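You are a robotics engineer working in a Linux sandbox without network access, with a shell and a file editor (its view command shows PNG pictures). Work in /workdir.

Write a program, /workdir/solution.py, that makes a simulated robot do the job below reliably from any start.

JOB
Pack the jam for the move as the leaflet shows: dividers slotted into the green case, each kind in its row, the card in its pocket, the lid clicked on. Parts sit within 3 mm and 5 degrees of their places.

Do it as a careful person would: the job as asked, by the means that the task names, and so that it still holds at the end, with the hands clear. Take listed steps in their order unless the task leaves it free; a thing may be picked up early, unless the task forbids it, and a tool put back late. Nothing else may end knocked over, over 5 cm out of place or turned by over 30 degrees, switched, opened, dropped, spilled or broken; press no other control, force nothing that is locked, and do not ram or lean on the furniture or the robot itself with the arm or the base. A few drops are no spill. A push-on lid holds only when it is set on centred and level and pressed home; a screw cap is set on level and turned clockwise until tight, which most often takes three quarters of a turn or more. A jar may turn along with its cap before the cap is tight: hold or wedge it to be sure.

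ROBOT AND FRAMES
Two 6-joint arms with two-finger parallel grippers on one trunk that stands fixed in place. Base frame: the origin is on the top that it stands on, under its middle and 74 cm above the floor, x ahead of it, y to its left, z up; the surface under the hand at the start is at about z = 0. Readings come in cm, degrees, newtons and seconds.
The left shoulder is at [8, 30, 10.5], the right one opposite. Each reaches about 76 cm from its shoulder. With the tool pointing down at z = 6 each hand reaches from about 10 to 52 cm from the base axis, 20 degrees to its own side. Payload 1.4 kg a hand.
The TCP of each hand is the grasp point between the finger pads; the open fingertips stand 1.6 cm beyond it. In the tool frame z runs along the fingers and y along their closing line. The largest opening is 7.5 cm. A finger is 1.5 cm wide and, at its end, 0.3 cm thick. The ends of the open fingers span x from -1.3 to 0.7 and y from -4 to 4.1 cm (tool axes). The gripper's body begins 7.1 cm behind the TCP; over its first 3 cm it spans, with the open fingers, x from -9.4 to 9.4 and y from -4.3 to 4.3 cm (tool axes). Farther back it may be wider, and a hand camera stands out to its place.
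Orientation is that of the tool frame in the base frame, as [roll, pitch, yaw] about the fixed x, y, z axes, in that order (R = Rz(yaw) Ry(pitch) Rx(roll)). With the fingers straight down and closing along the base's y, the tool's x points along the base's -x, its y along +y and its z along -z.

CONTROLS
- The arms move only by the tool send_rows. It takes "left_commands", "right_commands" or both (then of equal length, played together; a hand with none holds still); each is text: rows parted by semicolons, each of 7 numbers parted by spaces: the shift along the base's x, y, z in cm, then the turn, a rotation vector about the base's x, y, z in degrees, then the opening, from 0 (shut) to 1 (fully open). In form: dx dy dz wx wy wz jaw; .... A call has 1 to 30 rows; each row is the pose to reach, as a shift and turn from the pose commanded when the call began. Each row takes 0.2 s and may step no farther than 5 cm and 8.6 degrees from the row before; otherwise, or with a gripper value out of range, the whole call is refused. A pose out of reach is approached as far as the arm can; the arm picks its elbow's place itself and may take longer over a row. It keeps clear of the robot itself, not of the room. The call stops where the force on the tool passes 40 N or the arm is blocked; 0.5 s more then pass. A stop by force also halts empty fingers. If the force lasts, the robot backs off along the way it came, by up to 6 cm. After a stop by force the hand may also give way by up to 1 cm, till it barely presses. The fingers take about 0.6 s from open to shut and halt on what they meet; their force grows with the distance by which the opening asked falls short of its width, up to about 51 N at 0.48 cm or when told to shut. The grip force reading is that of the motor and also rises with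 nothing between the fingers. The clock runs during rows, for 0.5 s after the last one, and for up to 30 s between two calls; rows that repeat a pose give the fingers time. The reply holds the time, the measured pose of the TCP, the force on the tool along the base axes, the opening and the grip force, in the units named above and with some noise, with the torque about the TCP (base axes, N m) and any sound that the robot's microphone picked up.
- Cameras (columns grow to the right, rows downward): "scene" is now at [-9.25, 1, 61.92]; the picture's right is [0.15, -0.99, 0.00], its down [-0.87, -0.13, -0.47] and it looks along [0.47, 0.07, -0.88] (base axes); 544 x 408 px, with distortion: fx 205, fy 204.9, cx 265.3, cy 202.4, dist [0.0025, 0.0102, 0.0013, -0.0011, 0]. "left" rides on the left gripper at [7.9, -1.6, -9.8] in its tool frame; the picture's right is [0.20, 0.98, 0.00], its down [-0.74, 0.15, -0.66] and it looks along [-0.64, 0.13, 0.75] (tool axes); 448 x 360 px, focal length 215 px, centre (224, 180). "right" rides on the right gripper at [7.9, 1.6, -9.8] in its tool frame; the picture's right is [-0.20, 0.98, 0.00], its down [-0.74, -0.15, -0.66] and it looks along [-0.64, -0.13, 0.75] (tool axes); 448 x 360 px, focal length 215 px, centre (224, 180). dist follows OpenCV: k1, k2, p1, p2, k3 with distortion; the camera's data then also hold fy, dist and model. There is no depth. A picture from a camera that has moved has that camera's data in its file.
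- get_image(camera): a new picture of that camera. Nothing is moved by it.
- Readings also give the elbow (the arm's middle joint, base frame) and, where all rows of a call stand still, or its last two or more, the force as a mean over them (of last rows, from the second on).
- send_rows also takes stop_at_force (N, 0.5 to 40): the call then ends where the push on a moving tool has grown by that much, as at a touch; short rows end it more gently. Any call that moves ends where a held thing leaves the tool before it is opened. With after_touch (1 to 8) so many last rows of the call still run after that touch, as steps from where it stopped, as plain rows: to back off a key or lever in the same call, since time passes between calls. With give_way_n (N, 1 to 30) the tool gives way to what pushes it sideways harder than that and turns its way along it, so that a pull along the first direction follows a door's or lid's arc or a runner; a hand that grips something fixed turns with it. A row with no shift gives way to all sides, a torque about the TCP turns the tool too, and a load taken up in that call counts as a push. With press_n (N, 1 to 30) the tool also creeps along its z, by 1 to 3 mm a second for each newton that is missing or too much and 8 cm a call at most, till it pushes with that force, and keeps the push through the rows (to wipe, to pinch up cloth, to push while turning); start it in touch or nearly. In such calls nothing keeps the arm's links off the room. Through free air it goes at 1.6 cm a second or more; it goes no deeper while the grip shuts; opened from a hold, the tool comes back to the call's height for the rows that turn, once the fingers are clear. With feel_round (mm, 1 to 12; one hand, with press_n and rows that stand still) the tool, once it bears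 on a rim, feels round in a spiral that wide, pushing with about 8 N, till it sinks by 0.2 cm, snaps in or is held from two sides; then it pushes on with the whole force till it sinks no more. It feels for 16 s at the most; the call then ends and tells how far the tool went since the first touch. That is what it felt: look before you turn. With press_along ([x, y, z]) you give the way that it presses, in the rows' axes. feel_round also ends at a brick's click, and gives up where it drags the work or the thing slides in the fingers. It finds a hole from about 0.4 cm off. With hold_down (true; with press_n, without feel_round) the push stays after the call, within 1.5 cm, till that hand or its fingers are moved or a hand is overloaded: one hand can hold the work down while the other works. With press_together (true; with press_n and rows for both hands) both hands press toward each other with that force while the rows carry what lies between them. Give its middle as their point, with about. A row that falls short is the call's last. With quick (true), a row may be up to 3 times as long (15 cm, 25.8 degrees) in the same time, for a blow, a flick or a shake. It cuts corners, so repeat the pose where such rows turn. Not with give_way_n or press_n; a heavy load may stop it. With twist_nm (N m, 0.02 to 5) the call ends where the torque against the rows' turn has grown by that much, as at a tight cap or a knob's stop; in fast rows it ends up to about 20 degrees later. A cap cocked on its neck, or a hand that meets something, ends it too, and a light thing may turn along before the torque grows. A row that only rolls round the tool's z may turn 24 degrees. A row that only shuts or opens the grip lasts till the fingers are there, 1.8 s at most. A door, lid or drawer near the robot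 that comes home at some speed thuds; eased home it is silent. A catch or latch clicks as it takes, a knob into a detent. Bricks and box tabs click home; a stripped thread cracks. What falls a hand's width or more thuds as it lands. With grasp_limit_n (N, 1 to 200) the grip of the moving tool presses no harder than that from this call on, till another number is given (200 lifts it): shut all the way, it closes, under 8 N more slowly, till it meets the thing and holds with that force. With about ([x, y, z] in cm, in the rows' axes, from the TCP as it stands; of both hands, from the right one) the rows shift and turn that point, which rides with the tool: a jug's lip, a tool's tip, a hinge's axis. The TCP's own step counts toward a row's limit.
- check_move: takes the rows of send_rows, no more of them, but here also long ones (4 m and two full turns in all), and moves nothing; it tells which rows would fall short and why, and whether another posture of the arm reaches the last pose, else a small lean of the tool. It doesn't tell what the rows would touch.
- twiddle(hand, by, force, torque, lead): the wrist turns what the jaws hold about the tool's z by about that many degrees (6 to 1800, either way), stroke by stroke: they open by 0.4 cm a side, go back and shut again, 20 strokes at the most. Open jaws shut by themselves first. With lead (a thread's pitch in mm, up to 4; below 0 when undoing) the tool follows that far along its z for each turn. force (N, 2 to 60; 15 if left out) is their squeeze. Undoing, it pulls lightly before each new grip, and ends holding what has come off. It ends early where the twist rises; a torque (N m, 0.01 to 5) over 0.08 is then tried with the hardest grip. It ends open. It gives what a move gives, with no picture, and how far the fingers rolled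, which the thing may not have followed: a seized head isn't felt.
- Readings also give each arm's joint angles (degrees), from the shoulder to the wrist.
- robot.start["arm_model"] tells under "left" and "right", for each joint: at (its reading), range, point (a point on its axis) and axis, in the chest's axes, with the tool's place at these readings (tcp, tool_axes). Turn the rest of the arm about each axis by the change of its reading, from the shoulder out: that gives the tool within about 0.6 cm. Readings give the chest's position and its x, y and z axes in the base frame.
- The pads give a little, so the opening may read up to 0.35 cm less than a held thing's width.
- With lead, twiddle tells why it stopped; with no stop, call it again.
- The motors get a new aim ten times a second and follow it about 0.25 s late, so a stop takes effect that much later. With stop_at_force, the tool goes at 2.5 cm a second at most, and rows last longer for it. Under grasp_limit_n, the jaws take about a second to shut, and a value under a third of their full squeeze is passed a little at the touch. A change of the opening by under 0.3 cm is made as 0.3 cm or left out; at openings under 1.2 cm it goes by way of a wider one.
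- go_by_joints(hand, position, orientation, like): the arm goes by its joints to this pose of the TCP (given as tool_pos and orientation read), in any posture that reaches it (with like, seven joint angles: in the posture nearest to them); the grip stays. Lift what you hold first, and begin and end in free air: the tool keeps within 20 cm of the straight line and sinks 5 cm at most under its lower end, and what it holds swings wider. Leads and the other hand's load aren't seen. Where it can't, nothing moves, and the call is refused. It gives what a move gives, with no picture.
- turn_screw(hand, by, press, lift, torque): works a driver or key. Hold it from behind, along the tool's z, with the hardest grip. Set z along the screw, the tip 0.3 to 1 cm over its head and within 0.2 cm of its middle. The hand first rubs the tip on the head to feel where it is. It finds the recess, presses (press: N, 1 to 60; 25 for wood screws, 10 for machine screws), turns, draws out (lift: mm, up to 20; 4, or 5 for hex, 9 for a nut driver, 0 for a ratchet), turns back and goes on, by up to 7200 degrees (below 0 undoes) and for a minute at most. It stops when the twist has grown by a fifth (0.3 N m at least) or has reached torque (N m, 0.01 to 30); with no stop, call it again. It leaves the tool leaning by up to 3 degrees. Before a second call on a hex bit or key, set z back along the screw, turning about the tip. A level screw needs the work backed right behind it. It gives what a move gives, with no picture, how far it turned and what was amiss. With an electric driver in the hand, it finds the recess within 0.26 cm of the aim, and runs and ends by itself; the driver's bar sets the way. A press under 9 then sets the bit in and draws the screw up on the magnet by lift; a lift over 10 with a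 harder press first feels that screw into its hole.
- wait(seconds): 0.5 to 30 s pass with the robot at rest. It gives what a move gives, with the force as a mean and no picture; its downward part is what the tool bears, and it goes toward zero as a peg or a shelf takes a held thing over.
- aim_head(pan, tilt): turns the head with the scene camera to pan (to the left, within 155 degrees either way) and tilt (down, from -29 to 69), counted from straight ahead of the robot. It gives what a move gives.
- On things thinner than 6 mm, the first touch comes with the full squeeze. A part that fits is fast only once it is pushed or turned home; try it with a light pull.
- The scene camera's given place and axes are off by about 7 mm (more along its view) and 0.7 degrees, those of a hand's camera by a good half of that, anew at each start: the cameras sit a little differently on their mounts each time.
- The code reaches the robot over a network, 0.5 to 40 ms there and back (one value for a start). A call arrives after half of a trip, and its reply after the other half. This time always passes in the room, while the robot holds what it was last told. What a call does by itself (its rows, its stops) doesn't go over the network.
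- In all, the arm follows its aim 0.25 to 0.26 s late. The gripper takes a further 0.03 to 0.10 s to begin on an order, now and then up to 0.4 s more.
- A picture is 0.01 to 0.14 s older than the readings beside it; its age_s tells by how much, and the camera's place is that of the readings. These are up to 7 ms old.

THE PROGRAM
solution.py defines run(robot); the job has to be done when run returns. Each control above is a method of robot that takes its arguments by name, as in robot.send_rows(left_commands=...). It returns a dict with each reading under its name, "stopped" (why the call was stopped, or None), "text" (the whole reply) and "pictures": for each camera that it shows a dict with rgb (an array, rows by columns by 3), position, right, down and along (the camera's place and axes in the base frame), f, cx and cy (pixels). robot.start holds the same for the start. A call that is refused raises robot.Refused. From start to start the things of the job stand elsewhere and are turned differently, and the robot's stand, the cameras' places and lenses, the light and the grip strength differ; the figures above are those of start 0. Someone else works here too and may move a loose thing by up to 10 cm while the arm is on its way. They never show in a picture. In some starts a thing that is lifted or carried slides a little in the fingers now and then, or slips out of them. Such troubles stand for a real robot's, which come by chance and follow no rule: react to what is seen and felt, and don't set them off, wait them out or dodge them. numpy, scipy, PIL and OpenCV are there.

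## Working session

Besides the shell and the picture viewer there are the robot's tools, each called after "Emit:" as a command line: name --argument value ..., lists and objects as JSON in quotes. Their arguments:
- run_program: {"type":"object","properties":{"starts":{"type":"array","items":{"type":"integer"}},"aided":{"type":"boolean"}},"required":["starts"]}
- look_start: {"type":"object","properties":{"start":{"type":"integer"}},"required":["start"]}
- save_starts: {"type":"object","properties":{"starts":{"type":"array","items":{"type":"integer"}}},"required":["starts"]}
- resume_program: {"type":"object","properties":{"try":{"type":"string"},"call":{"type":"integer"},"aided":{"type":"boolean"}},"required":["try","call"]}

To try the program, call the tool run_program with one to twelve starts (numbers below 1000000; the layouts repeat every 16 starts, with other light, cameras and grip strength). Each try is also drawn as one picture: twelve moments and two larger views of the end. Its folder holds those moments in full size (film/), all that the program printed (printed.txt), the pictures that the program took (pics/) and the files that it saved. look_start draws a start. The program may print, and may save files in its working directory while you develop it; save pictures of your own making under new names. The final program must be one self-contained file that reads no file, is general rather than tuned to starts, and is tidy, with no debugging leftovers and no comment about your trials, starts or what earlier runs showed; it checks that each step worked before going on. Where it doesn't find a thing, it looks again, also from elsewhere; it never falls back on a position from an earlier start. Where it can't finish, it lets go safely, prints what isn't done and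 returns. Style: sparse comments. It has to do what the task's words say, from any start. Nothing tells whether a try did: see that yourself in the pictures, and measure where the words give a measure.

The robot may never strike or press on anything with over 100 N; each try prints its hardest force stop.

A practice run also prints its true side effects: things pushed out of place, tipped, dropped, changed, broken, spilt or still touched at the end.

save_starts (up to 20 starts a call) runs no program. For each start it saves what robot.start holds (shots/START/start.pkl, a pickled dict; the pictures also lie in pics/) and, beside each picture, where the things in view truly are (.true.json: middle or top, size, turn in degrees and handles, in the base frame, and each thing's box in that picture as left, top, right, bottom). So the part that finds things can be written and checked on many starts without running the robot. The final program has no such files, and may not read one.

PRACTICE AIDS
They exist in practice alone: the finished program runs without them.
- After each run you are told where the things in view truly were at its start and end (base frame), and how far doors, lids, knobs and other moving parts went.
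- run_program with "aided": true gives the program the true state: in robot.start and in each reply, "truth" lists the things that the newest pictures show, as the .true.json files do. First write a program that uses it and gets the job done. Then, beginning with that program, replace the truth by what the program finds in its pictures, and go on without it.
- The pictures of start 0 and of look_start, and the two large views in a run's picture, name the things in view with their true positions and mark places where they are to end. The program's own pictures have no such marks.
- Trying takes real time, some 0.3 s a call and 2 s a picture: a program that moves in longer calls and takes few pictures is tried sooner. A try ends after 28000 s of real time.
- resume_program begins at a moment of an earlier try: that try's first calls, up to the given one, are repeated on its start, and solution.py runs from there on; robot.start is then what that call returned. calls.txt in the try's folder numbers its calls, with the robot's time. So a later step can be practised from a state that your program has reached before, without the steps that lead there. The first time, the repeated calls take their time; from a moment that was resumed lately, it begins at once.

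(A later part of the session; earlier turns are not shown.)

```bash
cd /workdir && sed -n 1,420p src/job.py
```

```text
# ---------------------------------------------------------------- handling

class Grips:
    """Ways to hold a thing: poses of the pads in its frame, and the turns that leave the thing alike.

    The fingers close along its y, or from edge to edge in the directions `across`: then gently, and the
    last `sink` of the way may be barred by what it lies on.
    """

    def __init__(self, name, points, width, opening, leans, best=None, across=None):
        sides = [np.eye(3)] if across is None else spin(1, across) @ spin(0, 90)
        ways = list(itertools.product(sides, points, leans))
        pads = np.array([pose(side @ spin(1, -lean) @ DOWN, point) for side, point, lean in ways])
        if best is None:
            cost = 4 - np.tanh(apply(inv(pads), [UP * BULK[name][0][2] / 2])[:, 0, 0] / 2)
            cost += 0 if across is None else np.array([(lean / 22) ** 4 for _, _, lean in ways])
        else:
            cost = ((np.array(leans) - best) / 20) ** 2
        body = apply(pads, Arm.BODY[:, :3] - PAD)
        free = (distance(body, np.eye(4), BULK[name][0]) - Arm.BODY[:, 3]).min(1) > 0.5
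        self.pads, self.tool, self.cost = pads[free], pads[free] @ pose(p=-PAD), cost[free]
        self.width, self.opening, self.usual = width, opening, best is not None
        self.squeeze, self.sink = (200, 0.0) if across is None else (8, 1.1)
        self.turns = flat(0, 0, np.arange(0, 360, 15 if name in KINDS else 180))

    def at(self, T, tool=None):
        """Tool poses, by turn and grip, for the thing at poses T."""
        return T[..., None, None, :, :] @ self.turns[:, None] @ (self.tool if tool is None else tool)


def all_grips(name):
    """The usual grips from above come first; the others are for a thing that lies askew."""
    leans, round_about, aslant = range(-15, 36, 5), range(0, 360, 20), range(-30, 46, 15)
    if name == 'lid':
        return [Grips(name, [(0, 0, 4.5)], 1.6, 4.0, leans, 0)]
    if name == 'card':
        return [Grips(name, [(2, 0, 6)], 0.3, 2.0, leans, -8),
                Grips(name, patch((-2, 2), (1.2, 5.6)), 0.3, 2.0, round_about),
                Grips(name, [(0, 0, 2.4)], 6.4, 7.5, aslant, across=(90, -90))]
    if name in KINDS:
        return [Grips(name, [(0, 0, 6.3)], 4.5, 6.2, range(-15, 56, 5), 5),
                Grips(name, [(0, 0, 6.3)], 4.5, 5.2, range(-30, 31, 10)),
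                Grips(name, [(0, 0, 3.0)], 4.9, 6.6, range(40, 321, 10))]
    return [Grips(name, [(-1.3, 0, 3.3)], 0.3, 2.0, leans, -5),
            Grips(name, patch((-7.3, -5.5, 5.5, 7.3), (1.1, 3.3)), 0.3, 2.0, round_about),
            Grips(name, patch((-7, -5, 5, 7), [2.2]), 4.4, 5.8, aslant, across=(0, 180))]


GRIPS = {name: all_grips(name) for name in WEIGHTS}


def usual(thing):
    return GRIPS[thing.name][0]


def release(width):
    """An opening that just lets go of a width."""
    return max(width + 0.7, 1.4)


class Site:
    """A place for a thing: it comes from the height `clear` and meets the mouth at `entry`, `lead` aside."""

    def __init__(self, carrier, local, entry=0.0, clear=JAR_TOP, lead=0.0, cant=0):
        self.carrier, self.local, self.entry, self.clear, self.cant = carrier, local, entry, clear, cant
        self.seat = local[2, 3] if carrier else 0.0
        self.lead, self.thing, self.tries = np.array([0, lead]), None, 0

    @property
    def T(self):
        return self.carrier.T @ self.local if self.carrier else self.local


class Packer(World):
    VIEWS = [(0, 14, 0, 0), (-3, 13, 5, 60), (-2, 12, 0, 100), (-6, 16, 25, 0),
             (4, 13, -15, 0), (-3, 13, 5, -60), (-2, 12, 0, -100)]
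    VIEWS_OF_STRAYS = [(0, 16, 0, 100), (-2, 16, 5, 50), (2, 16, 0, 0), (-2, 16, 5, -50), (0, 16, 0, -100)]
    ASIDES = [(0, 0), (0, 0), (0, -0.15), (0, 0.15), (0.15, 0), (-0.15, 0), (0.15, 0.2), (-0.15, 0.2),
              (0.3, 0), (-0.3, 0), (0, 0.3), (0.15, -0.2), (-0.15, -0.2)]

    # Getting to know the arms

    def view(self, arm, spot, back, height, lean, turn):
        """Joint angles from which the hand's camera sees a spot, as near to the wish as they can be."""
        away = spot - arm.chain.base[:2]
        bearing = np.degrees(np.arctan2(away[1], away[0]))
        for pull in range(0, 30, 3):
            T = flat(*spot, bearing) @ flat(max(15 - norm(away), 0) - pull, 0, turn * max(1 - pull / 25, 0.2))
            q, more = arm.solve_leaning(T @ pose(spin(1, -lean) @ DOWN, (-back, 0, height)), np.zeros(3), 5)
            if more < 25 and arm.clearance(q) > 3.5:
                return q
        raise Trouble('the %s hand cannot get a view' % arm.name)

    def calibrate(self, arm):
        """Learns the arm's errors from views of the case."""
        seen = 0
        for wish in self.VIEWS:
            arm.travel(self.view(arm, self.case.xy, *wish))
            pic = arm.look()
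            fit, accept = self.measure(pic, self.case, (12, 6, 3, 2, 2))
            if fit.share < 0.5 or not seen:
                self.belief.loosen(self.case.slot, np.multiply((1, 1, 3), seen > 0))
                start = self.search(pic, self.case, self.case.T, 6, 0.5, range(-12, 13, 3))[1]
                fit, accept = self.measure(pic, self.case, (20, 12, 6, 3, 2, 2), start)
            if fit.share > 0.5 and fit.count > 35:
                accept()
                self.turn_to_pocket(self.pocket_evidence(pic))
                seen += 1
        arm.park()
        return seen > 3

    # Planning

    def rate(self, arm, tool, upright, clear, width, ignore, way=(0.0,)):
        """Cost of tool poses that are reached from distances `way` back, rise `upright`, then to `clear`."""
        q = arm.solve(tool[..., None, :, :] @ shift(z=-np.array(way)))
        cost = np.maximum(arm.strain(q).max(-1), arm.strain(arm.solve(shift(z=upright) @ tool)))
        ok = np.isfinite(cost)
        if ok.any():
            lean = arm.solve_leaning(shift(z=clear) @ tool[ok], PAD, 3)[1]
            with self.supposing({a: a.parking() for a in self.arms if a is not arm}):
                room = arm.clearance(q[ok], width, ignore).min(-1)
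            cost[ok] += (lean / 15) ** 2 + np.where(room > 0, 0.3 / (np.abs(room) + 0.1), np.inf)
        return cost + arm.misgiving(tool)

    @contextlib.contextmanager
    def supposing(self, postures):
        before = {arm: arm.q for arm in postures}
        for arm in postures:
            arm.q = postures[arm]
        yield
        for arm in before:
            arm.q = before[arm]

    def rate_usual(self, arm, thing, tool, carrier, upright, clear, width):
        cost = self.rate(arm, tool, upright, clear, width, [thing] + [self.case] * (carrier is self.case))
        return np.where((tilt(tool) > 142) | (carrier is None), cost, np.inf)

    def opening(self, thing):
        return release(usual(thing).width) if thing.carrier is self.case else usual(thing).opening

    def rate_pick(self, arm, thing, T=None):
        """By turn and grip, for the thing where it is, or at poses T on the table."""
        T, carrier = (thing.T, thing.carrier) if T is None else (T, None)
        upright = {self.rack: 1.8, self.case: RIM}.get(carrier, 0.6)
        return self.rate_usual(arm, thing, usual(thing).at(T), carrier, upright, 6, self.opening(thing))

    def rate_put(self, arm, thing, site, held=False):
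        """By grip, at the best turn; for the grip that the thing is held by, by turn."""
        tool = usual(thing).at(site.T, inv(thing.local) if held else None)
        return self.rate_usual(arm, thing, tool, site.carrier, site.entry + 0.6 - site.seat,
                               site.clear + 1 - site.seat, release(usual(thing).width)).min(-1 if held else -2)

    def plan(self, things, sites):
        """The cheapest (cost, arm, thing, site, turn, grip) that takes a thing straight to a site."""
        plans = []
        for arm in self.arms:
            puts = [self.rate_put(arm, things[0], site) for site in sites]
            for thing in things:
                picks = self.rate_pick(arm, thing) + usual(thing).cost
                for site, put in zip(sites, puts):
                    cost = picks + put
                    plans.append((cost.min(), arm, thing, site) + least(cost))
        return min(plans, key=lambda plan: plan[0])

    def stopovers(self, thing, sites):
        """Free poses on the table, what it costs each arm's grips to be there, and the cost from there on."""
        x, y = np.meshgrid(np.arange(12, 42, 3), np.arange(-36, 37, 3))
        poses = np.concatenate([flat(x.ravel(), y.ravel(), yaw)
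                                for yaw in ([0] if thing in self.jars else range(0, 180, 30))])
        feet = apply(poses, np.vstack([thing.skin, thing.middle])) * [1, 1, 0] + UP * 2.1
        poses = poses[(self.room(feet, [thing]).min(-1) > 2) & self.on_table(feet, 3).all(-1)]
        if not len(poses):
            raise Trouble('there is no room to set down the %s' % thing.name)
        there = {arm: self.rate_pick(arm, thing, poses).min(1) + usual(thing).cost for arm in self.arms}
        onward = [(there[arm] + self.rate_put(arm, thing, site)).min(1) for arm in self.arms for site in sites]
        return poses, there, np.min(onward, 0) if sites else np.zeros(len(poses))

    def relay(self, things, sites):
        """The cheapest plan that takes a thing to a stopover."""
        plans = []
        for thing in things:
            poses, there, onward = self.stopovers(thing, sites)
            for arm in self.arms:
                cost = self.rate_pick(arm, thing) + there[arm][:, None] + onward[:, None, None]
                spot, turn, grip = least(cost)
                plans.append((cost.min(), arm, thing, Site(None, poses[spot]), turn, grip))
        return min(plans, key=lambda plan: plan[0])

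    def stopover_for_load(self, arm, sites):
        poses, _, onward = self.stopovers(arm.held, sites)
        cost = self.rate_put(arm, arm.held, Site(None, poses), True).min(1) + onward
        return Site(None, poses[cost.argmin()]) if np.isfinite(cost.min()) else None

    def plan_rescue(self, thing, T):
        """The cheapest (cost, arm, grips, turn, grip) for a thing that lies askew at pose T."""
        plans, T = [], shift(z=max(-apply(T, thing.skin)[:, 2].min(), 0)) @ T
        upright = RIM if distance(apply(T, thing.middle), self.case.T, self.case.bulk[0]) < 0 else 1.8
        for arm, grips in itertools.product(self.arms, GRIPS[thing.name]):
            way = grips.sink + np.array([0, 0.7, 1.4, 2.5, 4, 7])
            cost = self.rate(arm, grips.at(T), upright, 7, grips.opening, [thing, self.case], way) + grips.cost
            plans.append((cost.min(), arm, grips) + least(cost))
        return min(plans, key=lambda plan: plan[0])

    def plan_shove(self, thing):
        """The cheapest (arm, tool pose, move) by which shut fingertips bring a thing to where fingers fit.

        They push a jar from behind, and draw a plate along under them.
        """
        ignore, middle, plans = [thing, self.case], apply(thing.T, thing.middle), [(np.inf,)]
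        turns = spin(2, np.arange(0, 360, 6))[:, None] @ spin(1, -np.arange(-12, 67, 6)) @ DOWN
        bearing, jar = np.degrees(np.arctan2(thing.T[1, 2], thing.T[0, 2])), thing in self.jars
        for way in spin(2, bearing + np.arange(0, 360, 90 if jar else 45))[:, :, 0] if thing is not self.lid else []:
            behind, onward = (((middle - apply(thing.T, thing.skin)) @ way).max() + 1) * jar, np.inf
            tools = (pose(turns, middle - way * behind) @ pose(p=-TIP)).reshape(-1, 4, 4)
            for length in (13, 9, 6, 3):
                path = pose(p=np.outer(np.linspace(0, length, 9), way))
                room = self.room(apply(path @ thing.T, thing.skin) * [1, 1, 0] + UP * (middle[2] + 1.5), ignore).min(-1)
                if room.min() < min(room[0], 0) - 0.4 or not self.on_table(middle + way * length, 10):
                    continue
                onward = min(onward + 10, self.plan_rescue(thing, path[-1] @ thing.T)[0] + 0.1 * length)
                for arm in self.arms:
                    cost = self.rate(arm, path[::4, None] @ tools, 1.8, 7, 0, ignore, (0.9, 3)).max(0) + onward
                    cost += self.rate(arm, tools, 1.8, 7, 0, [self.case]) if jar else 0
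                    plans.append((cost.min(), arm, tools[cost.argmin()], path[-1]))
        plan = min(plans, key=lambda plan: plan[0])
        if np.isinf(plan[0]):
            raise Trouble('no hand can get at the %s' % thing.name)
        return plan[1:]

    def plan_handover(self, giver, taker, sites):
        """The giver's joint angles, and the taker's (grips, turn, grip), that bring the load on best."""
        thing, way = giver.held, shift(z=-np.array([0, 3.5, 7]))
        spots = list(itertools.product((25, 32), (-7, 0, 7), (19, 25)))
        turns = Rotation.from_quat(np.random.default_rng(0).normal(size=(2500, 4))).as_matrix()
        T = pose(turns[:, None], spots).reshape(-1, 4, 4) @ pose(p=-thing.middle)
        offers = giver.solve(T[:, None] @ inv(thing.local) @ way)
        effort = giver.strain(offers).max(1) + 8 / np.maximum(giver.chain.margin(offers).min(1), 1)
        best = np.argsort(effort)[:600]
        (given, radii), plans = giver.hand(giver.width + 1.5), []
        for grips in GRIPS[thing.name]:
            tools, (hand, more) = grips.at(thing.local), taker.hand(grips.opening + 1)
            apart = np.min([(norm(apply(tools @ back, hand)[..., None, :] - given) - more[:, None] - radii)
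                            .min((-1, -2)) for back in way], 0)
            onward = 10 * (not grips.usual) + grips.cost + np.where(apart > 1.3, 3 / np.abs(apart), np.inf)
            if grips.usual and thing in self.plates:
                onward += np.min([self.rate_put(taker, thing, site) for site in sites], 0)
            q = taker.solve(grips.at(T[best]))
            cost = effort[best, None, None] + onward + taker.strain(q) + 20 / np.maximum(taker.chain.margin(q), 1)
            cost += taker.misgiving(grips.at(T[best]))
            plans += [(cost.flat[i], grips) + np.unravel_index(i, cost.shape) for i in np.argsort(cost, None)[:150]]
        for cost, grips, i, turn, grip in sorted(plans, key=lambda plan: plan[0]):
            offer, q = offers[best[i], 0], taker.solve(grips.at(T[best[i]])[turn, grip] @ way)
            with self.supposing({giver: offer, taker: taker.parking()}):
                free = (giver.clearance(offer, None, [thing], giver.load()) > 2.5
                        and taker.clearance(q, grips.opening + 1, [thing]).min() > 0)
            if free and np.isfinite(cost) and taker.chain.margin(q).min() > 5:
                return offer, grips, turn, grip
        raise Trouble('the %s cannot be handed over' % thing.name)

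    # Looking

    def sight(self, pic, thing, span=0.0):
        """Corrects the place of a thing on the table, and the arm's errors, from a hand's picture."""
        start = self.search(pic, thing, thing.T, span, 0.3, range(-6, 7, 3))[1] if span else None
        fit, accept = self.measure(pic, thing, start=start)
        good = fit.share > (0.35 if self.veiled else 0.45) and fit.count > 15
        if good:
            accept()
        return fit.share * good

    def shifted(self, pic, thing, share):
        """Whether a thing fits better some way off: a long one that is shifted along itself half fits anywhere."""
        spot = self.search(pic, thing, thing.T, 10.2, 0.6, range(-15, 16, 5))[1]
        spot = self.search(pic, thing, spot, 0.9, 0.3, range(-4, 5, 2))[1]
        step = gap(np.eye(4), inv(thing.T) @ spot)
        fit = self.refit(pic, thing, np.zeros(3), (0.3, 0.3, 0.1, 0.3, 0.3, 1.5), guess=step)[0]
        return norm((step + fit.x)[:2]) > 0.7 and fit.share > share + 0.05

    def follow_up(self, arm, thing, span=0.0):
        """Looks at a thing that may have been shifted a little; returns the picture."""
        pic = clear = arm.look()
        if self.veiled:
            clear = pic.unveiled(apply(inv(pic.T) @ self.lid.T, self.lid.skin))
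        self.belief.loosen(thing.slot, (0.03, 0.03, 0.1))
        share = self.sight(clear, thing, span)
        if not share:
            self.belief.loosen(thing.slot, (1, 1, 3))
            share = self.sight(clear, thing, 2.4)
        if not share or share < 0.75 and thing not in self.jars and self.shifted(clear, thing, share):
            raise Lost(thing)
        pic.T = clear.T
        return pic

    def check_load(self, arm, pic, first=False, doubt=False):
        """Makes sure of the thing in the hand, and notices where it has slid in the fingers."""
        thing, point, pic.T = arm.held, apply(inv(arm.held.local), PAD), arm.T @ arm.mount
        near, local = self.refit(pic, thing, point, (0.15, 0.03, 0.1, 0.15, 0.4, 0.15))
        if near.share < (0.93 if doubt else 0.65):
            guesses = list(itertools.product((-0.6, 0, 0.6), (0, -0.6), range(-21, 22, 7)))
            if thing in self.plates:
                guesses += itertools.product(np.arange(-3, 3.1, 0.75), (-0.6, 0.6), (-7, 0, 7))
            fits = [self.refit(pic, thing, point, (0.3, 0.03, 0.3, 0.15, 2.5, 0.15), guess=np.array([x, 0, z, 0, a, 0]))
                    for x, z, a in guesses]
            scale = max(np.median([fit.sought for fit, _ in fits]), 10)

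            def merit(fit, slid):
                pad = apply(inv(slid), PAD)
                if min(distance(pad, np.eye(4), block) for block in thing.bulk) > 0.4:
                    return -np.inf
                slip = 0.02 * norm(pad - point) + 0.008 * tilt(inv(thing.local) @ slid)
                return (1.7 * fit.count - 0.7 * fit.sought) / scale - slip

            wide, slid = max(fits, key=lambda fit: merit(*fit))
            if wide.share > 0.65 and merit(wide, slid) > merit(near, local) + (0.12 if doubt else 0.2):
                thing.local = slid
                return
        if near.share > 0.6 and norm(near.x[:3]) > 0.15 or near.share > 0.3 and first:
            thing.local = local

    def pinpoint(self, pic, thing, spread, otherwise=None):
        """The pose on its carrier that a thing has in a picture; if it is not seen well, the one it had."""
        guesses = np.vstack([np.zeros(6), np.eye(3, 6), -np.eye(3, 6)]) * spread
        reaches = (16, 8, 4, 2, 2) if spread > 0.6 else (8, 4, 2, 2)
        fit, local = max((self.refit(pic, thing, thing.middle, np.repeat([0.6, 3], 3) * spread, reaches, guess)
                          for guess in guesses), key=lambda fit: fit[0].share)
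        if fit.share > 0.4 and fit.count > 12:
            return local
        if otherwise is None:
            return thing.local
        thing.local = otherwise
        return self.pinpoint(pic, thing, 0.7)

    def locate(self, thing, scene):
        """Looks for a missing thing from several sides: where it was last, then where its colour shows."""
        for spot in [thing.xy] * thing.seen + list(self.seeds(self.without_known(scene), thing.shapes[0].key, 3, 3)):
            views = []
            for _ in range(3):
                views = self.look_over(spot) or views
                stray = Stray(self, thing, spot, views + scene[:3])
                T, carrier, merit = stray.search(self.seats(thing))
                last, spot = spot, apply(T, thing.middle)[:2]
                if merit < 0.1 or norm(spot - last) < 7:
                    break
            if merit > 0.23 and views:
                break
        else:
            return
        thing.seen = True
        if not carrier:
            return thing.stand(T, (0.5, 0.5, 3))
        thing.ride(carrier, inv(carrier.T) @ T)
        if carrier is Table and thing in self.plates:
            thing.local = T @ stray.right_way_up([(pic, self.pinpoint(pic, thing, 0.5)) for pic in views])

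    def seats(self, thing):
        """The free slots and cells that a thing can fall into, as (carrier, pose on it)."""
        seats = [(self.case, site.local) for things, sites in self.steps() for site in sites
                 if things[0].bulk == thing.bulk and thing is not self.lid]
        if thing in self.plates and self.rack.known:
            seats += [(self.rack, shift(x, y, RACK_FLOOR)) for y in range(-6, 7, 3) for x in np.arange(-3, 3.1, 0.3)]
        return [(carrier, local) for carrier, local in seats if carrier.known and not any(
            other.carrier is carrier and norm((other.local - local)[int(carrier is self.rack):2, 3]) < 1
            for other in self.things)]

    def onlooker(self, spot):
        arm = min(self.arms, key=lambda arm: abs(norm(spot - arm.chain.base[:2]) - 28))
        self.make_way(arm)
        return arm

    def look_over(self, spot):
        arm, views = self.onlooker(spot), []
        for wish in self.VIEWS_OF_STRAYS:
            with contextlib.suppress(Trouble):
                arm.travel(self.view(arm, spot, *wish))
                views.append(arm.look())
                if self.case.known and norm(self.case.xy - spot) < 25:
                    self.sight(views[-1], self.case)
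                self.mask_arms(views[-1])
        return views

    def misfit(self, arm, thing, site, pic=None):
        """How a thing that stands in its seat is off, and how well it is seen there."""
        pic = pic or self.follow_up(arm, self.case)
        carrier, local = thing.carrier, thing.local
        thing.ride(self.case, site.local)
        sigma, starts = (0.1, 0.1, 0.2, 1.5, 1, 0.5), [((12, 6, 3, 2, 2), np.zeros(6))]
        if thing in self.jars:
            sigma = (0.3, 0.3, 0.001, 0.1, 0.1, 0.1)
            starts += [((3, 3, 2, 2), np.r_[xy, 0, 0, 0, 0]) for xy in itertools.product((-0.25, 0, 0.25), repeat=2)]
        fits = [(self.refit(pic, thing, np.zeros(3), sigma, *start)[0], start[1]) for start in starts]
        thing.ride(carrier, local)
        return max(((guess + fit.x, fit.share) for fit, guess in fits), key=lambda found: found[1])

    # Taking and setting down

    def make_way(self, arm):
        for other in self.arms:
            if other is not arm:
                other.park()

    def hover(self, arm, T, pivot):
        q, lean = arm.solve_leaning(T, pivot, 3)
        if np.isinf(lean):
            raise Trouble('the %s arm cannot reach' % arm.name)
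        arm.travel(q)

    def rise(self, arm, height):
        """Straight up until the pads, or the load's foot, are at a height."""
        pivot, low = (arm.held.local[:3, 3], arm.held.bottom) if arm.held else (PAD, apply(arm.T, PAD)[2])
        if low < height:
            arm.line(shift(z=height - low) @ arm.T, pivot)

    def approach(self, arm, thing, turn, grip):
        grips, base = usual(thing), thing.carrier or thing
        self.make_way(arm)
        arm.open_to(self.opening(thing))
        tool = thing.T @ grips.turns[turn] @ grips.tool[grip]
```

```bash
cd /workdir && sed -n 420,815p src/job.py
```

```text
        tool = thing.T @ grips.turns[turn] @ grips.tool[grip]
        self.hover(arm, shift(z=max(4.0, 10.3 - tool[2, 3])) @ tool, PAD)
        pic = self.follow_up(arm, base, 2.4)
        for jar in self.jars:
            if jar is not thing and jar.known and not jar.carrier and norm(jar.xy - thing.xy) < 13:
                self.sight(pic, jar, 1.2)

    def take(self, arm, thing, turn, grip):
        grips, base = usual(thing), thing.carrier or thing

        def tool(z=0.0):
            return shift(z=z) @ thing.T @ grips.turns[turn] @ grips.tool[grip]

        arm.line(tool(2.3), PAD)
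        self.follow_up(arm, base)
        arm.settle(tool(2.3), PAD, 0.25, 2)
        arm.line(tool(), PAD, 1.0)
        self.follow_up(arm, base)
        if arm.settle(tool(), PAD, 0.15, 2) > 0.6:
            arm.failures.append(tool())
            raise Trouble('the fingers do not get down to the %s' % thing.name)
        bottom = thing.bottom
        self.grasp(arm, thing, thing.T @ grips.turns[turn], grips)
        thing.ready = True
        if base is self.case:
            arm.line(shift(z=RIM + 0.5 - bottom) @ arm.T, thing.local[:3, 3], 1.0)
        self.rise(arm, 8.0)
        self.check_load(arm, arm.look(), True)

    def grasp(self, arm, thing, T, grips, grip=0):
        """Shuts the fingers on a thing at pose T; the pads centre it and square it up."""
        pads, opening = inv(arm.T) @ T @ grips.pads[grip], arm.width
        arm.open_to(0, grips.squeeze)
        if abs(arm.width - grips.width) > 0.6 or arm.width < 0.08:
            arm.open_to(opening)
            raise Trouble('the fingers miss the %s' % thing.name) if thing.carrier in self.arms else Lost(thing)
        pitch = np.degrees(np.arctan2(pads[0, 2], pads[2, 2]))
        thing.ride(arm, pose(spin(1, pitch), pads[:3, 3] * [1, 0, 1]) @ inv(grips.pads[grip]))
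        arm.held, arm.held_width, arm.lift = thing, arm.width, WEIGHTS[thing.name]

    def seize(self, arm, thing, grips, turn, grip):
        """Closes in on a thing that lies askew or in the other hand, along the fingers."""
        def tool(back):
            return thing.T @ grips.turns[turn] @ grips.tool[grip] @ shift(z=-back)

        arm.open_to(grips.opening + (thing.carrier in self.arms))
        self.hover(arm, tool(7), PAD)
        first = thing.local
        try:
            for spread, back in ((1.0, 5), (0.5, 3.5), (0.3, 1.3), (0.15, 1.3)):
                thing.local = self.pinpoint(arm.look(), thing, spread, first if spread == 0.5 else None)
                if arm.settle(tool(back), PAD, 0.2, 2) > (0.8 if spread < 0.2 else 1.2):
                    raise Trouble('the fingers do not get to the %s' % thing.name)
            arm.line(tool(-0.3 if grips.sink and apply(thing.T, thing.middle)[2] < 1 else 0), PAD, 0.5)
            self.grasp(arm, thing, thing.T @ grips.turns[turn], grips, grip)
        except Trouble:
            arm.failures.append(tool(0))
            arm.line(arm.T @ shift(z=-5), PAD, 1.0)
            raise
        thing.ready = grips.usual and thing not in self.jars

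    def rescue(self, thing):
        cost, arm, grips, turn, grip = self.plan_rescue(thing, thing.T)
        if np.isinf(cost):
            return self.shove(thing)
        self.make_way(arm)
        self.seize(arm, thing, grips, turn, grip)
        arm.line(shift(z=1.8) @ arm.T, PAD, 0.5)
        self.rise(arm, 8.0)
        if grips.usual:
            self.check_load(arm, arm.look(), True)

    def shove(self, thing):
        arm, tool, move = self.plan_shove(thing)
        self.make_way(arm)
        arm.open_to(0)
        self.hover(arm, shift(z=7) @ tool, PAD)
        for spread, height in ((1.0, 4), (0.5, 1)):
            before, thing.local = apply(thing.T, thing.middle), self.pinpoint(arm.look(), thing, spread)
            tool = pose(p=apply(thing.T, thing.middle) - before) @ tool
            arm.settle(shift(z=height) @ tool, TIP, 0.3, 1)
        arm.lift = 0.0 if thing in self.jars else -4.0
        try:
            for T in (tool, move @ tool):
                arm.line(shift(z=-0.2) @ T, TIP, 0.6)
        finally:
            arm.lift, thing.local = 0.0, move @ thing.local
            thing.lose()
        self.look_around()

    def hand_over(self, giver, sites):
        taker, thing = next(arm for arm in self.arms if arm is not giver), giver.held
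        offer, grips, turn, grip = self.plan_handover(giver, taker, sites)
        taker.park()
        giver.travel(offer)
        self.seize(taker, thing, grips, turn, grip)
        giver.held, giver.lift = None, 0.0
        giver.open_to(giver.width + 1.5)
        giver.line(giver.T @ shift(z=-7), PAD, 1.0)
        giver.park()

    def put(self, arm, site):
        thing = arm.held
        cost = self.rate_put(arm, thing, site, True)
        if np.isinf(cost.min()):
            raise Trouble('the %s cannot be set down as it is held' % thing.name)
        turn = usual(thing).turns[cost.argmin()]

        def at(z, aside=(0, 0), cant=0):
            """The tool's pose and pivot that hold the thing's foot, or its lower corner, at height z over the site."""
            corner = shift(np.sign(cant) * thing.bulk[0][0])
            T = shift(z=z - site.seat) @ site.T @ shift(*aside) @ corner @ pose(spin(1, cant)) @ inv(corner)
            return T @ turn @ inv(thing.local), thing.local[:3, 3]

        self.make_way(arm)
        self.hover(arm, *at(max(site.clear + 1, 8)))
        if site.carrier:
            self.insert(arm, site, at)
        if thing is self.lid and site.carrier:
            self.press_lid(arm)
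        else:
            self.set_down(arm, site, at)
        self.let_go(arm, site)
        for _ in range(3 if thing in self.jars and site.carrier else 0):
            off, share = self.misfit(arm, thing, site)
            if share < 0.6 or norm(off[:2]) < 0.15:
                break
            self.grasp(arm, thing, site.T @ twist(off) @ turn, usual(thing))
            self.set_down(arm, site, at)
            self.let_go(arm, site)
        self.rise(arm, max(10.0, apply(arm.T, PAD)[2] + 3))
        if site.carrier:
            self.check_seat(arm, thing, site)

    def insert(self, arm, site, at):
        """Lines the load up over its seat and feels it in, a little aside where it catches.

        Into a tight mouth it goes corner first; then it is drawn against that end and set straight.
        """
        thing, z, cants = arm.held, max(site.entry - 1.2, site.seat + 0.2), np.array([0, 1, -1]) * site.cant
        tools = np.array([at(z, cant=cant)[0] for cant in cants])
        cant = cants[(self.rate(arm, tools, 2, 4, arm.width, [thing, self.case]) + [20, 0, 0]).argmin()]
        ahead = np.array([np.sign(cant), 0])

        def look(doubt=False):
            self.check_load(arm, self.follow_up(arm, self.case), doubt and thing in self.plates, doubt)

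        look(thing in self.plates)
        arm.settle(*at(site.clear + 0.8), 0.4, 2)
        for attempt, aside in enumerate(site.lead + self.ASIDES):
            mouth = aside - 0.5 * ahead
            arm.line(*at(site.entry + 0.6, mouth, cant), 1.0)
            for doubt in (attempt > 0, False):
                look(doubt)
                arm.settle(*at(site.entry + 0.6, mouth, cant), 0.06 if thing in self.plates else 0.1)
            if arm.line(*at(z, mouth, cant), 0.5):
                break
            if thing.bottom > (z + site.entry) / 2:
                continue
            if cant:
                arm.line(*at(z, aside + 0.1 * ahead, cant), 0.5)
                arm.line(*at(z, 0.25 * ahead), 0.5)
            if thing is not self.lid:
                arm.line(*at(site.seat + 0.4), 1.0)
            if thing.T[2, 3] < site.seat + 1.1:
                return look()
        thing.ready = False
        raise Trouble('the %s does not go in' % thing.name)

    def set_down(self, arm, site, at):
        """Lowers the load onto its seat; a jar is set down again until it stands in the middle."""
        thing, aside = arm.held, np.zeros(2)
        centred = thing in self.jars and site.carrier
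        for _ in range(4):
            arm.lift = WEIGHTS[thing.name]
            arm.line(*at(site.seat + 0.4, aside), 1.0)
            within = 0.08 if centred else 0.3
            if thing.bottom > site.seat + 1.3 or arm.settle(*at(site.seat + 0.3, aside), within, 2) > 1:
                raise Trouble('something is in the way of the %s' % thing.name)
            arm.lift = 0.0
            arm.line(*at(site.seat - 0.2, aside), 0.5)
            off, share = self.misfit(arm, thing, site) if centred else (None, 0)
            if share < 0.6 or norm(off[:2]) < 0.11:
                return
            aside = np.clip(aside - 0.7 * off[:2], -0.5, 0.5)

    def let_go(self, arm, site):
        thing, arm.held, arm.lift = arm.held, None, 0.0
        arm.open_to(release(usual(thing).width))
        if site.carrier:
            thing.ride(site.carrier, site.local)
        else:
            thing.stand(site.T, (0.3, 0.3, 1))

    def check_seat(self, arm, thing, site):
        """Counts a site as filled once its thing is seen there; one that is off is set again."""
        off, share = self.misfit(arm, thing, site)
        for wish in self.VIEWS[:3]:
            if share < 0.6:
                arm.travel(self.view(arm, self.case.xy, *wish))
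                off, share = max((off, share), self.misfit(arm, thing, site), key=lambda found: found[1])
        if share < 0.4:
            raise Lost(thing, 'is not seen in its place')
        site.tries += 1
        if thing is self.lid or norm(off[:3]) < (0.2 if thing in self.jars else 0.3) or site.tries > 2:
            site.thing = thing
        thing.ride(site.carrier, site.local if site.thing and thing in self.plates else site.local @ twist(off))

    def review(self, sites):
        """Looks over the packed jars from several sides, and reopens the site of any that has been nudged."""
        offs = {site: [] for site in sites if site.thing in self.jars}
        for wish in self.VIEWS:
            with contextlib.suppress(Trouble):
                arm = self.onlooker(self.case.xy)
                arm.travel(self.view(arm, self.case.xy, *wish))
                pic = self.follow_up(arm, self.case)
                for site in offs:
                    off, share = self.misfit(arm, site.thing, site, pic)
                    offs[site] += [off] * bool(share > 0.6)
        for site in offs:
            off = np.median(offs[site] or [np.zeros(6)], 0)
            if norm(off[:2]) > 0.2:
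                site.thing.ride(self.case, site.local @ twist(off))
                site.thing = None

    def press_lid(self, arm):
        """Presses harder and harder until the lid snaps on, then tries it with a light pull."""
        self.heard, force = '', 0.0
        arm.lift, arm.bias = 0.0, np.zeros(6)
        rest = np.tile(arm.solve(shift(z=LID_SEAT + 0.1 - self.lid.T[2, 3]) @ arm.T), (5, 1))
        while force < 40 and 'snap' not in self.heard:
            if arm.send(rest, -np.linspace(force, force + 4, 5)):
                force = 0.0
                break
            force += 4
        arm.send(rest, np.linspace(-force, 0, 5))
        height = self.lid.T[2, 3]
        arm.send(rest, np.linspace(2, 5, 5))
        held = self.lid.T[2, 3] - height < 0.45
        arm.send(rest)
        if not held:
            raise Trouble('the lid does not click on')

    # The job

    def pass_on(self, arm, sites):
        """Puts the load in a site; if its grip is unfit for that, on the table or into the other hand."""
        thing = arm.held
        costs = [self.rate_put(arm, thing, site, True).min() for site in sites]
        if thing.ready and np.isfinite(min(costs)):
            return self.put(arm, sites[np.argmin(costs)])
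        stopover = thing not in self.plates and self.stopover_for_load(arm, sites)
        return self.put(arm, stopover) if stopover else self.hand_over(arm, sites)

    def bring(self, things, sites):
        """Takes one of the things one step toward one of the sites."""
        for thing in things:
            if thing.carrier in self.arms:
                return self.pass_on(thing.carrier, sites)
        for thing in things:
            if thing.carrier is Table:
                return self.rescue(thing)
        for thing, site in itertools.product(things, sites):
            if thing.carrier is self.case and not site.tries and np.allclose(thing.local, site.local, atol=0.1):
                arm = self.onlooker(self.case.xy)
                arm.travel(self.view(arm, self.case.xy, *self.VIEWS[0]))
                return self.check_seat(arm, thing, site)
        plan = self.plan(things, sites)
        if plan[0] > 9 and not things[0].carrier:
            self.look_around()
            plan = min(self.plan(things, sites), self.relay(things, sites), key=lambda p: p[0])
        if np.isinf(plan[0]):
            raise Trouble('no arm can bring the %s' % things[0].name)
        _, arm, thing, site, turn, grip = plan
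        self.approach(arm, thing, turn, grip)
        self.take(arm, thing, turn, grip)
        self.put(arm, site)

    def steps(self):
        case, plates = self.case, self.plates
        places = [flat(0, CELL / 2), flat(0, -CELL / 2), flat(CELL / 2, 0, 90), flat(-CELL / 2, 0, 90)]
        for plate, place in zip(plates, places):
            yield [plate], [Site(case, place @ shift(z=FLOOR), RIM, RIM)]
        yield plates[4:], [Site(case, flat(0, POCKET, 0, FLOOR), 3.1, RIM, -0.15, 13)]
        for name, row in zip(KINDS, (CELL, 0, -CELL)):
            yield ([jar for jar in self.jars if jar.name == name],
                   [Site(case, flat(x, row, 0, FLOOR), RIM, FLOOR + JAR_TOP) for x in (-CELL, 0, CELL)])
        yield [self.lid], [Site(case, flat(0, 0, 0, LID_SEAT), RIM + 0.3, FLOOR + JAR_TOP)]

    def prepare(self):
        for arm in self.arms:
            arm.calibrate_camera()
        before = self.scene_pictures()
        self.find_table(before)
        self.find_case(before)
        for arm in self.arms:
            arm.park()
        for arm in self.arms:
            if not (self.case.known and self.calibrate(arm)):
                self.find_case(self.scene_pictures())
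                if not (self.case.known and self.calibrate(arm)):
                    raise Trouble('the case is not found')
        pictures = self.scene_pictures()
        self.head = self.calibrate_head(pictures)
        for pic in before + pictures:
            pic.T = pic.T @ self.head
        self.find_table(pictures)
        self.survey(before + pictures)
        if not all(thing.known for thing in self.things):
            self.look_around()

    def look_around(self):
        """Finds everything anew; what the parked arms hide is sought with the arms elsewhere."""
        pictures, loose = [], [self.lid] + self.plates + self.jars
        carriers = {self.case} | {plate.carrier for plate in self.plates} & {self.rack}
        for bearing in (100, 45, 0):
            for arm in self.arms:
                with contextlib.suppress(Trouble):
                    self.rise(arm, 9.0 if arm.held else 12.5)
                arm.park(bearing)
            pictures += self.scene_pictures()
            self.survey(pictures)
            if all(thing.known for thing in carriers) and all(thing.known or thing.seen for thing in loose):
                break
        for thing in loose:
            if thing.carrier is self.rack and self.rack.seen and not self.rack.known:
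                thing.lose()
            if not thing.known:
                self.locate(thing, pictures)

    def fill(self, things, sites):
        trouble, troubles = None, 0
        for _ in range(10 + 6 * len(sites)):
            free = [site for site in sites if not site.thing]
            if not free or troubles > 4 + len(sites):
                break
            try:
                if trouble:
                    self.recover(trouble, things)
                loose = [t for t in things if t in self.present() and all(site.thing is not t for site in sites)]
                if not loose or not self.case.known:
                    raise Trouble('the %s is not found' % (self.case if loose else things[0]).name)
                self.bring([t for t in loose if t.carrier is self.case] or loose, free)
                trouble = None
            except Trouble as error:
                trouble, troubles = error, troubles + 1
        if not all(site.thing for site in sites):
            raise trouble or Trouble('the %s does not stay in its place' % things[0].name)

    def recover(self, trouble, things):
        lost = [thing for thing in self.things if thing.carrier is Table]
        if isinstance(trouble, Lost) and trouble.thing is self.rack:
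            others = any(plate.carrier is self.rack for plate in self.plates if plate not in things)
            lost += things + [self.rack] * others
        elif isinstance(trouble, Lost):
            lost.append(trouble.thing)
        for thing in lost:
            thing.lose()
        self.look_around()

    def pack(self, steps):
        self.prepare()
        contents = [site for _, sites in steps[:-1] for site in sites]
        for _ in range(3):
            if not all(site.thing for site in contents):
                for step in steps[:-1]:
                    self.fill(*step)
                self.review(contents)
        for step in steps:
            self.fill(*step)

    def finish(self):
        """Sets down whatever a hand still holds, and clears the hands."""
        for arm in self.arms:
            with contextlib.suppress(Trouble, self.robot.Refused):
                stopover = arm.held and self.stopover_for_load(arm, [])
                if stopover:
                    self.put(arm, stopover)
            with contextlib.suppress(Trouble, self.robot.Refused):
                if arm.held:
                    arm.line(shift(z=-arm.held.bottom) @ arm.T, PAD, 0.5)
                    arm.drop()
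                self.rise(arm, 10.0)
                arm.park()


def run(robot):
    packer = Packer(robot)
    steps = list(packer.steps())
    try:
        packer.pack(steps)
    except (Trouble, robot.Refused) as trouble:
        missing = [things[0].name for things, sites in steps for site in sites if not site.thing]
        print('Stopped: %s. Not in place: %s.' % (trouble, ', '.join(missing)))
    finally:
        packer.finish()
```

```bash
cd /workdir && cat src/things.py src/world.py
```

```text
# ---------------------------------------------------------------- the things of the job

FLOOR, RIM, CELL, POCKET = 0.4, 5.2, 5.9, -10.27
JAR_TOP, LID_TOP, HANDLE_TOP, LID_SEAT = 6.8, 3.24, 5.6, 4.35
RACK_FLOOR, RACK_TOP = 0.8, 2.2


def frame(inner, outer, z0, z1):
    return [(-outer, outer, inner, outer, z0, z1), (-outer, outer, -outer, -inner, z0, z1),
            (inner, outer, -outer, outer, z0, z1), (-outer, -inner, -outer, outer, z0, z1)]


def plate(length, height, key):
    return Boxes([(-length / 2, length / 2, -0.15, 0.15, 0, height)], key, 0.35, close=hue,
                 crease=lambda p: (p[:, 2] == height) & (np.abs(p[:, 1]) > 0.1))


KINDS = {'cherry jar': red, 'peach jar': yellow, 'fig jar': purple}
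SHAPES = {'case': [Boxes(frame(8.7, 8.95, 0, RIM) + frame(8.95, 9.6, 4.05, 4.33) + frame(8.95, 9.19, 4.33, 4.85)
                         + [(-8.95, 8.95, -8.95, 8.95, 0, FLOOR), (-3.6, 3.6, -10.72, -8.95, 0, 2.9)], green,
                         usable=lambda p: p[:, 2] > 0.5,
                         crease=lambda p: (np.abs(p[:, :2]).max(1) < 8.71) & (p[:, 2] > 5))],
          'rack': [Boxes([(-5, 5, -7.5, 7.5, 0, RACK_TOP)], None)],
          'white divider': [plate(17.2, 4.4, pale)], 'blue divider': [plate(17.2, 4.4, blue)],
          'card': [plate(6.4, 6.8, red)],
          'lid': [Boxes([(-3.52, 3.52, -0.8, 0.8, LID_TOP, HANDLE_TOP)], green, 0.3, close=hue, rounding=0.42),
                  Boxes([(-9.57, 9.57, -9.57, 9.57, 0, LID_TOP)], pale, usable=lambda p: p[:, 2] == LID_TOP,
                        clear=True)],
          **{name: [Round([(2.45, 0, 5.6), (2.25, 5.6, JAR_TOP)], key)] for name, key in KINDS.items()}}

# The room a thing takes: blocks of half length, half width, height and rounding of the plan.
BULK = {'case': [(9.6, 9.6, 4.85, 0), (8.95, 8.95, RIM, 0), (3.6, 10.7, 3, 0)],
        'rack': [(5, 7.5, RACK_TOP, 0)],
        'white divider': [(8.6, 0.15, 4.4, 0)], 'blue divider': [(8.6, 0.15, 4.4, 0)],
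        'card': [(3.2, 0.15, 6.8, 0)],
        'lid': [(9.6, 9.6, LID_TOP, 0), (3.5, 0.8, HANDLE_TOP, 0)],
        **dict.fromkeys(KINDS, [(0, 0, 5.7, 2.45), (0, 0, JAR_TOP, 2.25)])}
WEIGHTS = {'lid': 1.8, 'card': 0.1, 'white divider': 0.2, 'blue divider': 0.2, **dict.fromkeys(KINDS, 1.25)}


def skin(block):
    """Points round the foot and the top of a block."""
    a, b, height, radius = block
    if radius:
        plan = spin(2, np.arange(0, 360, 30))[:, :, 0] * radius
    else:
        xs, ys = (np.linspace(-h, h, int(h / 1.2) + 2) for h in (a, b))
        plan = np.array([(x, y, 0) for x in xs for y in ys if x in xs[[0, -1]] or y in ys[[0, -1]]])
    return np.vstack([plan, plan + UP * height])


def distance(points, T, block):
    a, b, height, radius = block
    p = (points - T[:3, 3]) @ T[:3, :3]
    x, y, z = np.abs(p[..., 0]) - a, np.abs(p[..., 1]) - b, np.abs(p[..., 2] - height / 2) - height / 2
    plan = np.hypot(np.maximum(x, 0), np.maximum(y, 0)) + np.minimum(np.maximum(x, y), 0) - radius
    return np.hypot(np.maximum(plan, 0), np.maximum(z, 0)) + np.minimum(np.maximum(plan, z), 0)


class Belief:
    """One Gaussian over the arms' errors and the places of the things on the table."""

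    def __init__(self):
        self.x, self.P = np.zeros(0), np.zeros((0, 0))

    def add(self, mean, sigma):
        slot = len(self.x) + np.arange(len(mean))
        self.x, self.P = np.r_[self.x, mean], np.pad(self.P, (0, len(mean)))
        self.loosen(slot, sigma)
        return slot

    def loosen(self, slot, sigma):
        self.P[slot, slot] += np.square(sigma)

    def fade(self, slot, keep, sigma):
        self.x[slot] *= keep
        self.P[slot] *= keep
        self.P[:, slot] *= keep
        self.loosen(slot, np.multiply(sigma, np.sqrt(1 - keep ** 2)))

    def update(self, G, prior, fit):
        gain = self.P @ G.T @ np.linalg.inv(prior)
        self.x = self.x + gain @ fit.x
        self.P = self.P - gain @ (prior - fit.cov) @ gain.T
        self.P = (self.P + self.P.T) / 2


class Table:
    name, T = 'table', np.eye(4)


class Thing:
    """Stands on the table, or rides at `local` on a carrier: the rack, the case, a hand, or the Table if askew."""

    def __init__(self, belief, name):
        self.belief, self.name, self.shapes, self.bulk = belief, name, SHAPES[name], BULK[name]
        self.skin, self.middle = skin(self.bulk[0]), UP * self.bulk[-1][2] / 2
        self.slot = belief.add(np.zeros(3), np.ones(3))
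        self.carrier, self.local = None, None
        self.known = self.seen = self.ready = False

    @property
    def T(self):
        return self.carrier.T @ self.local if self.carrier else flat(*self.belief.x[self.slot])

    @property
    def xy(self):
        return apply(self.T, self.middle)[:2]

    @property
    def bottom(self):
        return apply(self.T, self.skin)[:, 2].min()

    def stand(self, spot, sigma):
        self.belief.fade(self.slot, 0.0, sigma)
        self.belief.x[self.slot] = spot[0, 3], spot[1, 3], heading(spot)
        self.carrier, self.known = None, True

    def ride(self, carrier, local):
        self.carrier, self.local, self.known = carrier, local, True

    def lose(self):
        self.stand(flat(*self.xy, heading(self.T)), (3, 3, 20))
        self.known, self.seen = False, True


# ---------------------------------------------------------------- finding things

class World:
    # What a thing is sought by: a colour, its height, the size of its patch, the turn it repeats at, a pass mark.
    MARKS = {'case': (green, 3, 9, 90, 0.3), 'rack': (blue, 4, 6, 360, 0.25), 'lid': (green, 4.5, 3, 180, 0.4),
             **{name: (key, 4, 3, 360, 0.45) for name, key in KINDS.items()}}
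    DEPTH, WIDTH = (-6, 70), 125

    def __init__(self, robot):
        self.robot, self.belief, self.heard = robot, Belief(), ''
        self.arms = [Arm(self, name) for name in ('left', 'right')]
        self.case, self.rack, self.lid = (Thing(self.belief, name) for name in ('case', 'rack', 'lid'))
        self.plates = [Thing(self.belief, name) for name in ['white divider'] * 2 + ['blue divider'] * 2 + ['card']]
        for i, plate in enumerate(self.plates):
            plate.ride(self.rack, shift(0, 6 - 3 * i, RACK_FLOOR))
        self.jars = [Thing(self.belief, name) for name in KINDS for _ in range(3)]
        self.things = [self.case, self.rack, self.lid] + self.plates + self.jars
        self.leaflet, self.sides = (46.0, 0.0, 70.0), (-90.0, 90.0)
        self.head, self.pocket = np.eye(4), np.zeros(4)

    def note(self, reply):
        self.heard += str(reply.get('heard') or '')
        for arm in self.arms:
            arm.read(reply)

    def picture(self, camera):
        return Picture(self.robot.get_image(camera=camera)['pictures'][camera])

    @property
    def veiled(self):
        """Whether the case is seen through the lid."""
        return self.lid.carrier in (self.case, *self.arms)

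    def present(self):
        return [t for t in self.things if t.known and (t.carrier not in self.things or t.carrier.known)]

    def room(self, points, ignore=(), arm=None):
        """Distance of points from the table, the fixtures, the things and the other arm."""
        x, y, half = self.leaflet
        blocks = [(np.eye(4), (0, 0, 10, 5.5)), (shift(-1), (0, 0, 70, 4)),
                  (shift(x, y) @ pose(spin(1, 25)) @ shift(15), (15, half, 36, 0))]
        for base in (pose(p=a.chain.base) for a in self.arms):
            blocks += [(base, (3.6, 10, 6.5, 0)), (shift(z=5.5) @ base, (0, 0, 4.5, 5))]
        blocks += [(t.T, block) for t in self.present() if t not in ignore for block in t.bulk]
        if self.case.known:
            walls = self.case.T @ flat(0, 0, np.arange(0, 360, 90)) @ shift(y=9.1)
            blocks += [(T, (9.5, 0.45, RIM, 0)) for T in walls] + [(self.case.T, (9, 9, FLOOR, 0))]
        room = points[..., 2]
        for T, block in blocks:
            room = np.minimum(room, distance(points, T, block))
        for other in self.arms:
            if arm and other is not arm:
                hand, radii, links, thickness = other.spheres(other.q, other.width)
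                centres = np.vstack([hand[radii > 1.5], links])
                sizes = np.r_[radii[radii > 1.5], [thickness] * len(links)]
                room = np.minimum(room, (norm(points[..., None, :] - centres) - sizes - 1).min(-1))
        return room

    def outlines(self, pic, thing, T, close=False):
        """Edges of a thing at pose T in the camera, less those that other things cover or blur."""
        own = [t for t in self.things if t is thing or t.carrier is thing]
        others = [t for t in self.present() if t not in own and norm(t.xy - thing.xy) < 30]
        near = [(t, shape, T @ inv(thing.T) @ t.T if t in own else inv(pic.T) @ t.T)
                for t in own + others for shape in t.shapes]
        groups, shown = [], own[1:] if thing is self.rack else [thing]
        if self.veiled or not pic.arm:
            shown += [t for t in own[1:] if t in self.jars]
        elif thing is self.case:
            shown += [t for t in own[1:] if t in self.plates[:4]]
        for _, shape, Ts in [n for n in near if n[0] in shown]:
            for key, points, n in shape.outline(pic, Ts, close):
                P = apply(Ts, points)
                uv, free = pic.project(P), np.ones(len(P), bool)
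                rays = pic.rays(np.vstack([uv - 2.5 * n, uv + 2.5 * n]))
                for _, other, To in near:
                    if other is not shape or To is not Ts:
                        depth = other.depth(To, rays).reshape(2, -1).min(0)
                        free &= other.clear | (depth > (1e9 if other.key is key else P[:, 2] - 0.05))
                groups.append((key, apply(inv(T), P[free]), n[free]))
        return groups

    def measure(self, pic, thing, reaches=(8, 4, 2, 2), start=None):
        """Fits a thing on the table in a hand's picture; returns the fit and a way to accept it."""
        arm, belief = pic.arm, self.belief
        x = belief.x[arm.slot]
        camera = arm.T @ arm.mount
        G = np.zeros((9, len(belief.x)))
        G[:6, arm.slot] = gap(camera, arm.chain.fk(arm.true_q(x + np.eye(len(x)) * 1e-3)) @ arm.mount).T * 1e3
        G[6:, thing.slot] = np.eye(3)
        prior = G @ belief.P @ G.T + np.diag([0.03] * 3 + [0.2, 0.2, 0.08] + [0.01] * 3) ** 2
        at = belief.x[thing.slot]

        def place(y):
            return inv(moved(camera, y[:6])) @ flat(*(at + y[6:]))

        def accept():
            belief.update(G, prior, fit)
            pic.T = thing.T @ inv(place(fit.x))

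        first = None if start is None else np.r_[np.zeros(6), start[:2, 3] - at[:2], wrap(heading(start) - at[2])]
        fit = Fit(pic, lambda y, close: self.outlines(pic, thing, place(y), close), place, prior, reaches, first)
        return fit, accept

    def refit(self, pic, thing, pivot, sigma, reaches=(8, 4, 2, 2), guess=np.zeros(6)):
        """Fits a thing on its carrier, free to shift and to turn about `pivot` in its own axes."""
        start = inv(pic.T) @ thing.T

        def change(y):
            return pose(p=pivot) @ twist(guess + y) @ pose(p=-pivot)

        fit = Fit(pic, lambda y, close: self.outlines(pic, thing, start @ change(y), close),
                  lambda y: start @ change(y), np.diag(np.square(sigma)), reaches)
        return fit, inv(thing.carrier.T if thing.carrier else np.eye(4)) @ thing.T @ change(fit.x)

    def search(self, pic, thing, around, span, step, turns, least=12):
        """The spot near `around` where the thing's colour best stops at its outline, and a score."""
        offsets = np.arange(-span, span + 1e-6, step)
        grid = np.stack(np.meshgrid(offsets, offsets, [0]), -1).reshape(-1, 1, 3)
        if thing in self.jars:
            return self.match(pic, thing, around, grid)
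        margin = int(np.ceil(0.6 * step * pic.f[0] / norm(around[:3, 3] + 4 * UP - pic.T[:3, 3])))
        disc = cv2.getStructuringElement(cv2.MORPH_ELLIPSE, (2 * margin + 1,) * 2)
        best, images = (-1.0, around), {}
        for turn in turns:
            T = around @ flat(0, 0, turn)
            total, count = np.zeros(len(grid)), np.zeros(len(grid))
            for key, points, n in self.outlines(pic, thing, inv(pic.T) @ T):
                if key in (bright, hue, jam) or not len(points):
                    continue
                if key not in images:
                    image = cv2.GaussianBlur(key(pic.rgb).astype(np.float32), (0, 0), 0.3 * margin)
                    images[key] = cv2.dilate(image, disc), image
                P = apply(T, points)
                edge = pic.pixels(P + grid)
                outside = pic.pixels(pic.on_plane(pic.pixels(P) + (margin + 1.5) * n, P[:, 2]) + grid)
                seen = pic.shows(edge) & pic.shows(outside)
                total += ((pic.sample(edge, images[key][0]) - pic.sample(outside, images[key][1])) * seen).sum(1)
                count += seen.sum(1)
            score = total / np.maximum(count, max(0.8 * count[len(grid) // 2], least))
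            if score.max() > best[0]:
                best = score.max(), pose(p=grid[score.argmax(), 0]) @ T
        return best

    def match(self, pic, jar, around, grid):
        """As search, by areas: the cap has its colour, and the body stands out from the table."""
        window = np.stack(np.meshgrid(*[np.linspace(-5.2, 5.2, 27)] * 2, [0]), -1).reshape(-1, 3)
        middle = apply(around, jar.middle)
        window = window @ Rotation.align_vectors([middle - pic.T[:3, 3]], [UP])[0].as_matrix().T
        uv = pic.pixels(middle + 2 * window)
        if pic.shows(uv).sum() < 30:
            return 0.0, around
        table = np.median(hue(pic.sample(uv[pic.shows(uv), None])), 0)
        image = np.dstack([jar.shapes[0].key(pic.rgb), ramp(norm(hue(pic.rgb) - table), 0.2, 0.45)]).astype(np.float32)
        depths = jar.shapes[0].depths(inv(pic.T) @ around, pic.rays(pic.pixels(middle + window)))
        cap, whole = depths[:, 1] < depths[:, 0], np.isfinite(depths.min(1))
        about = cv2.dilate(whole.reshape(27, 27).astype(np.uint8), np.ones((5, 5))).ravel() > whole
        parts = np.stack([cap, whole & ~cap, about], 1) * 1.0
        uv = pic.pixels(middle + window + grid)
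        seen = pic.shows(uv)
        count = np.maximum(seen @ parts, 0.6 * parts.sum(0) + 1)
        colour, odd = (np.moveaxis(pic.sample(uv, image), -1, 0) * seen) @ parts / count
        score = np.minimum(colour[:, 0], 0.5 * (colour @ [1, -0.3, -1] + odd @ [0, 1, -0.7]))
        return score.max(), pose(p=grid[score.argmax(), 0]) @ around
```

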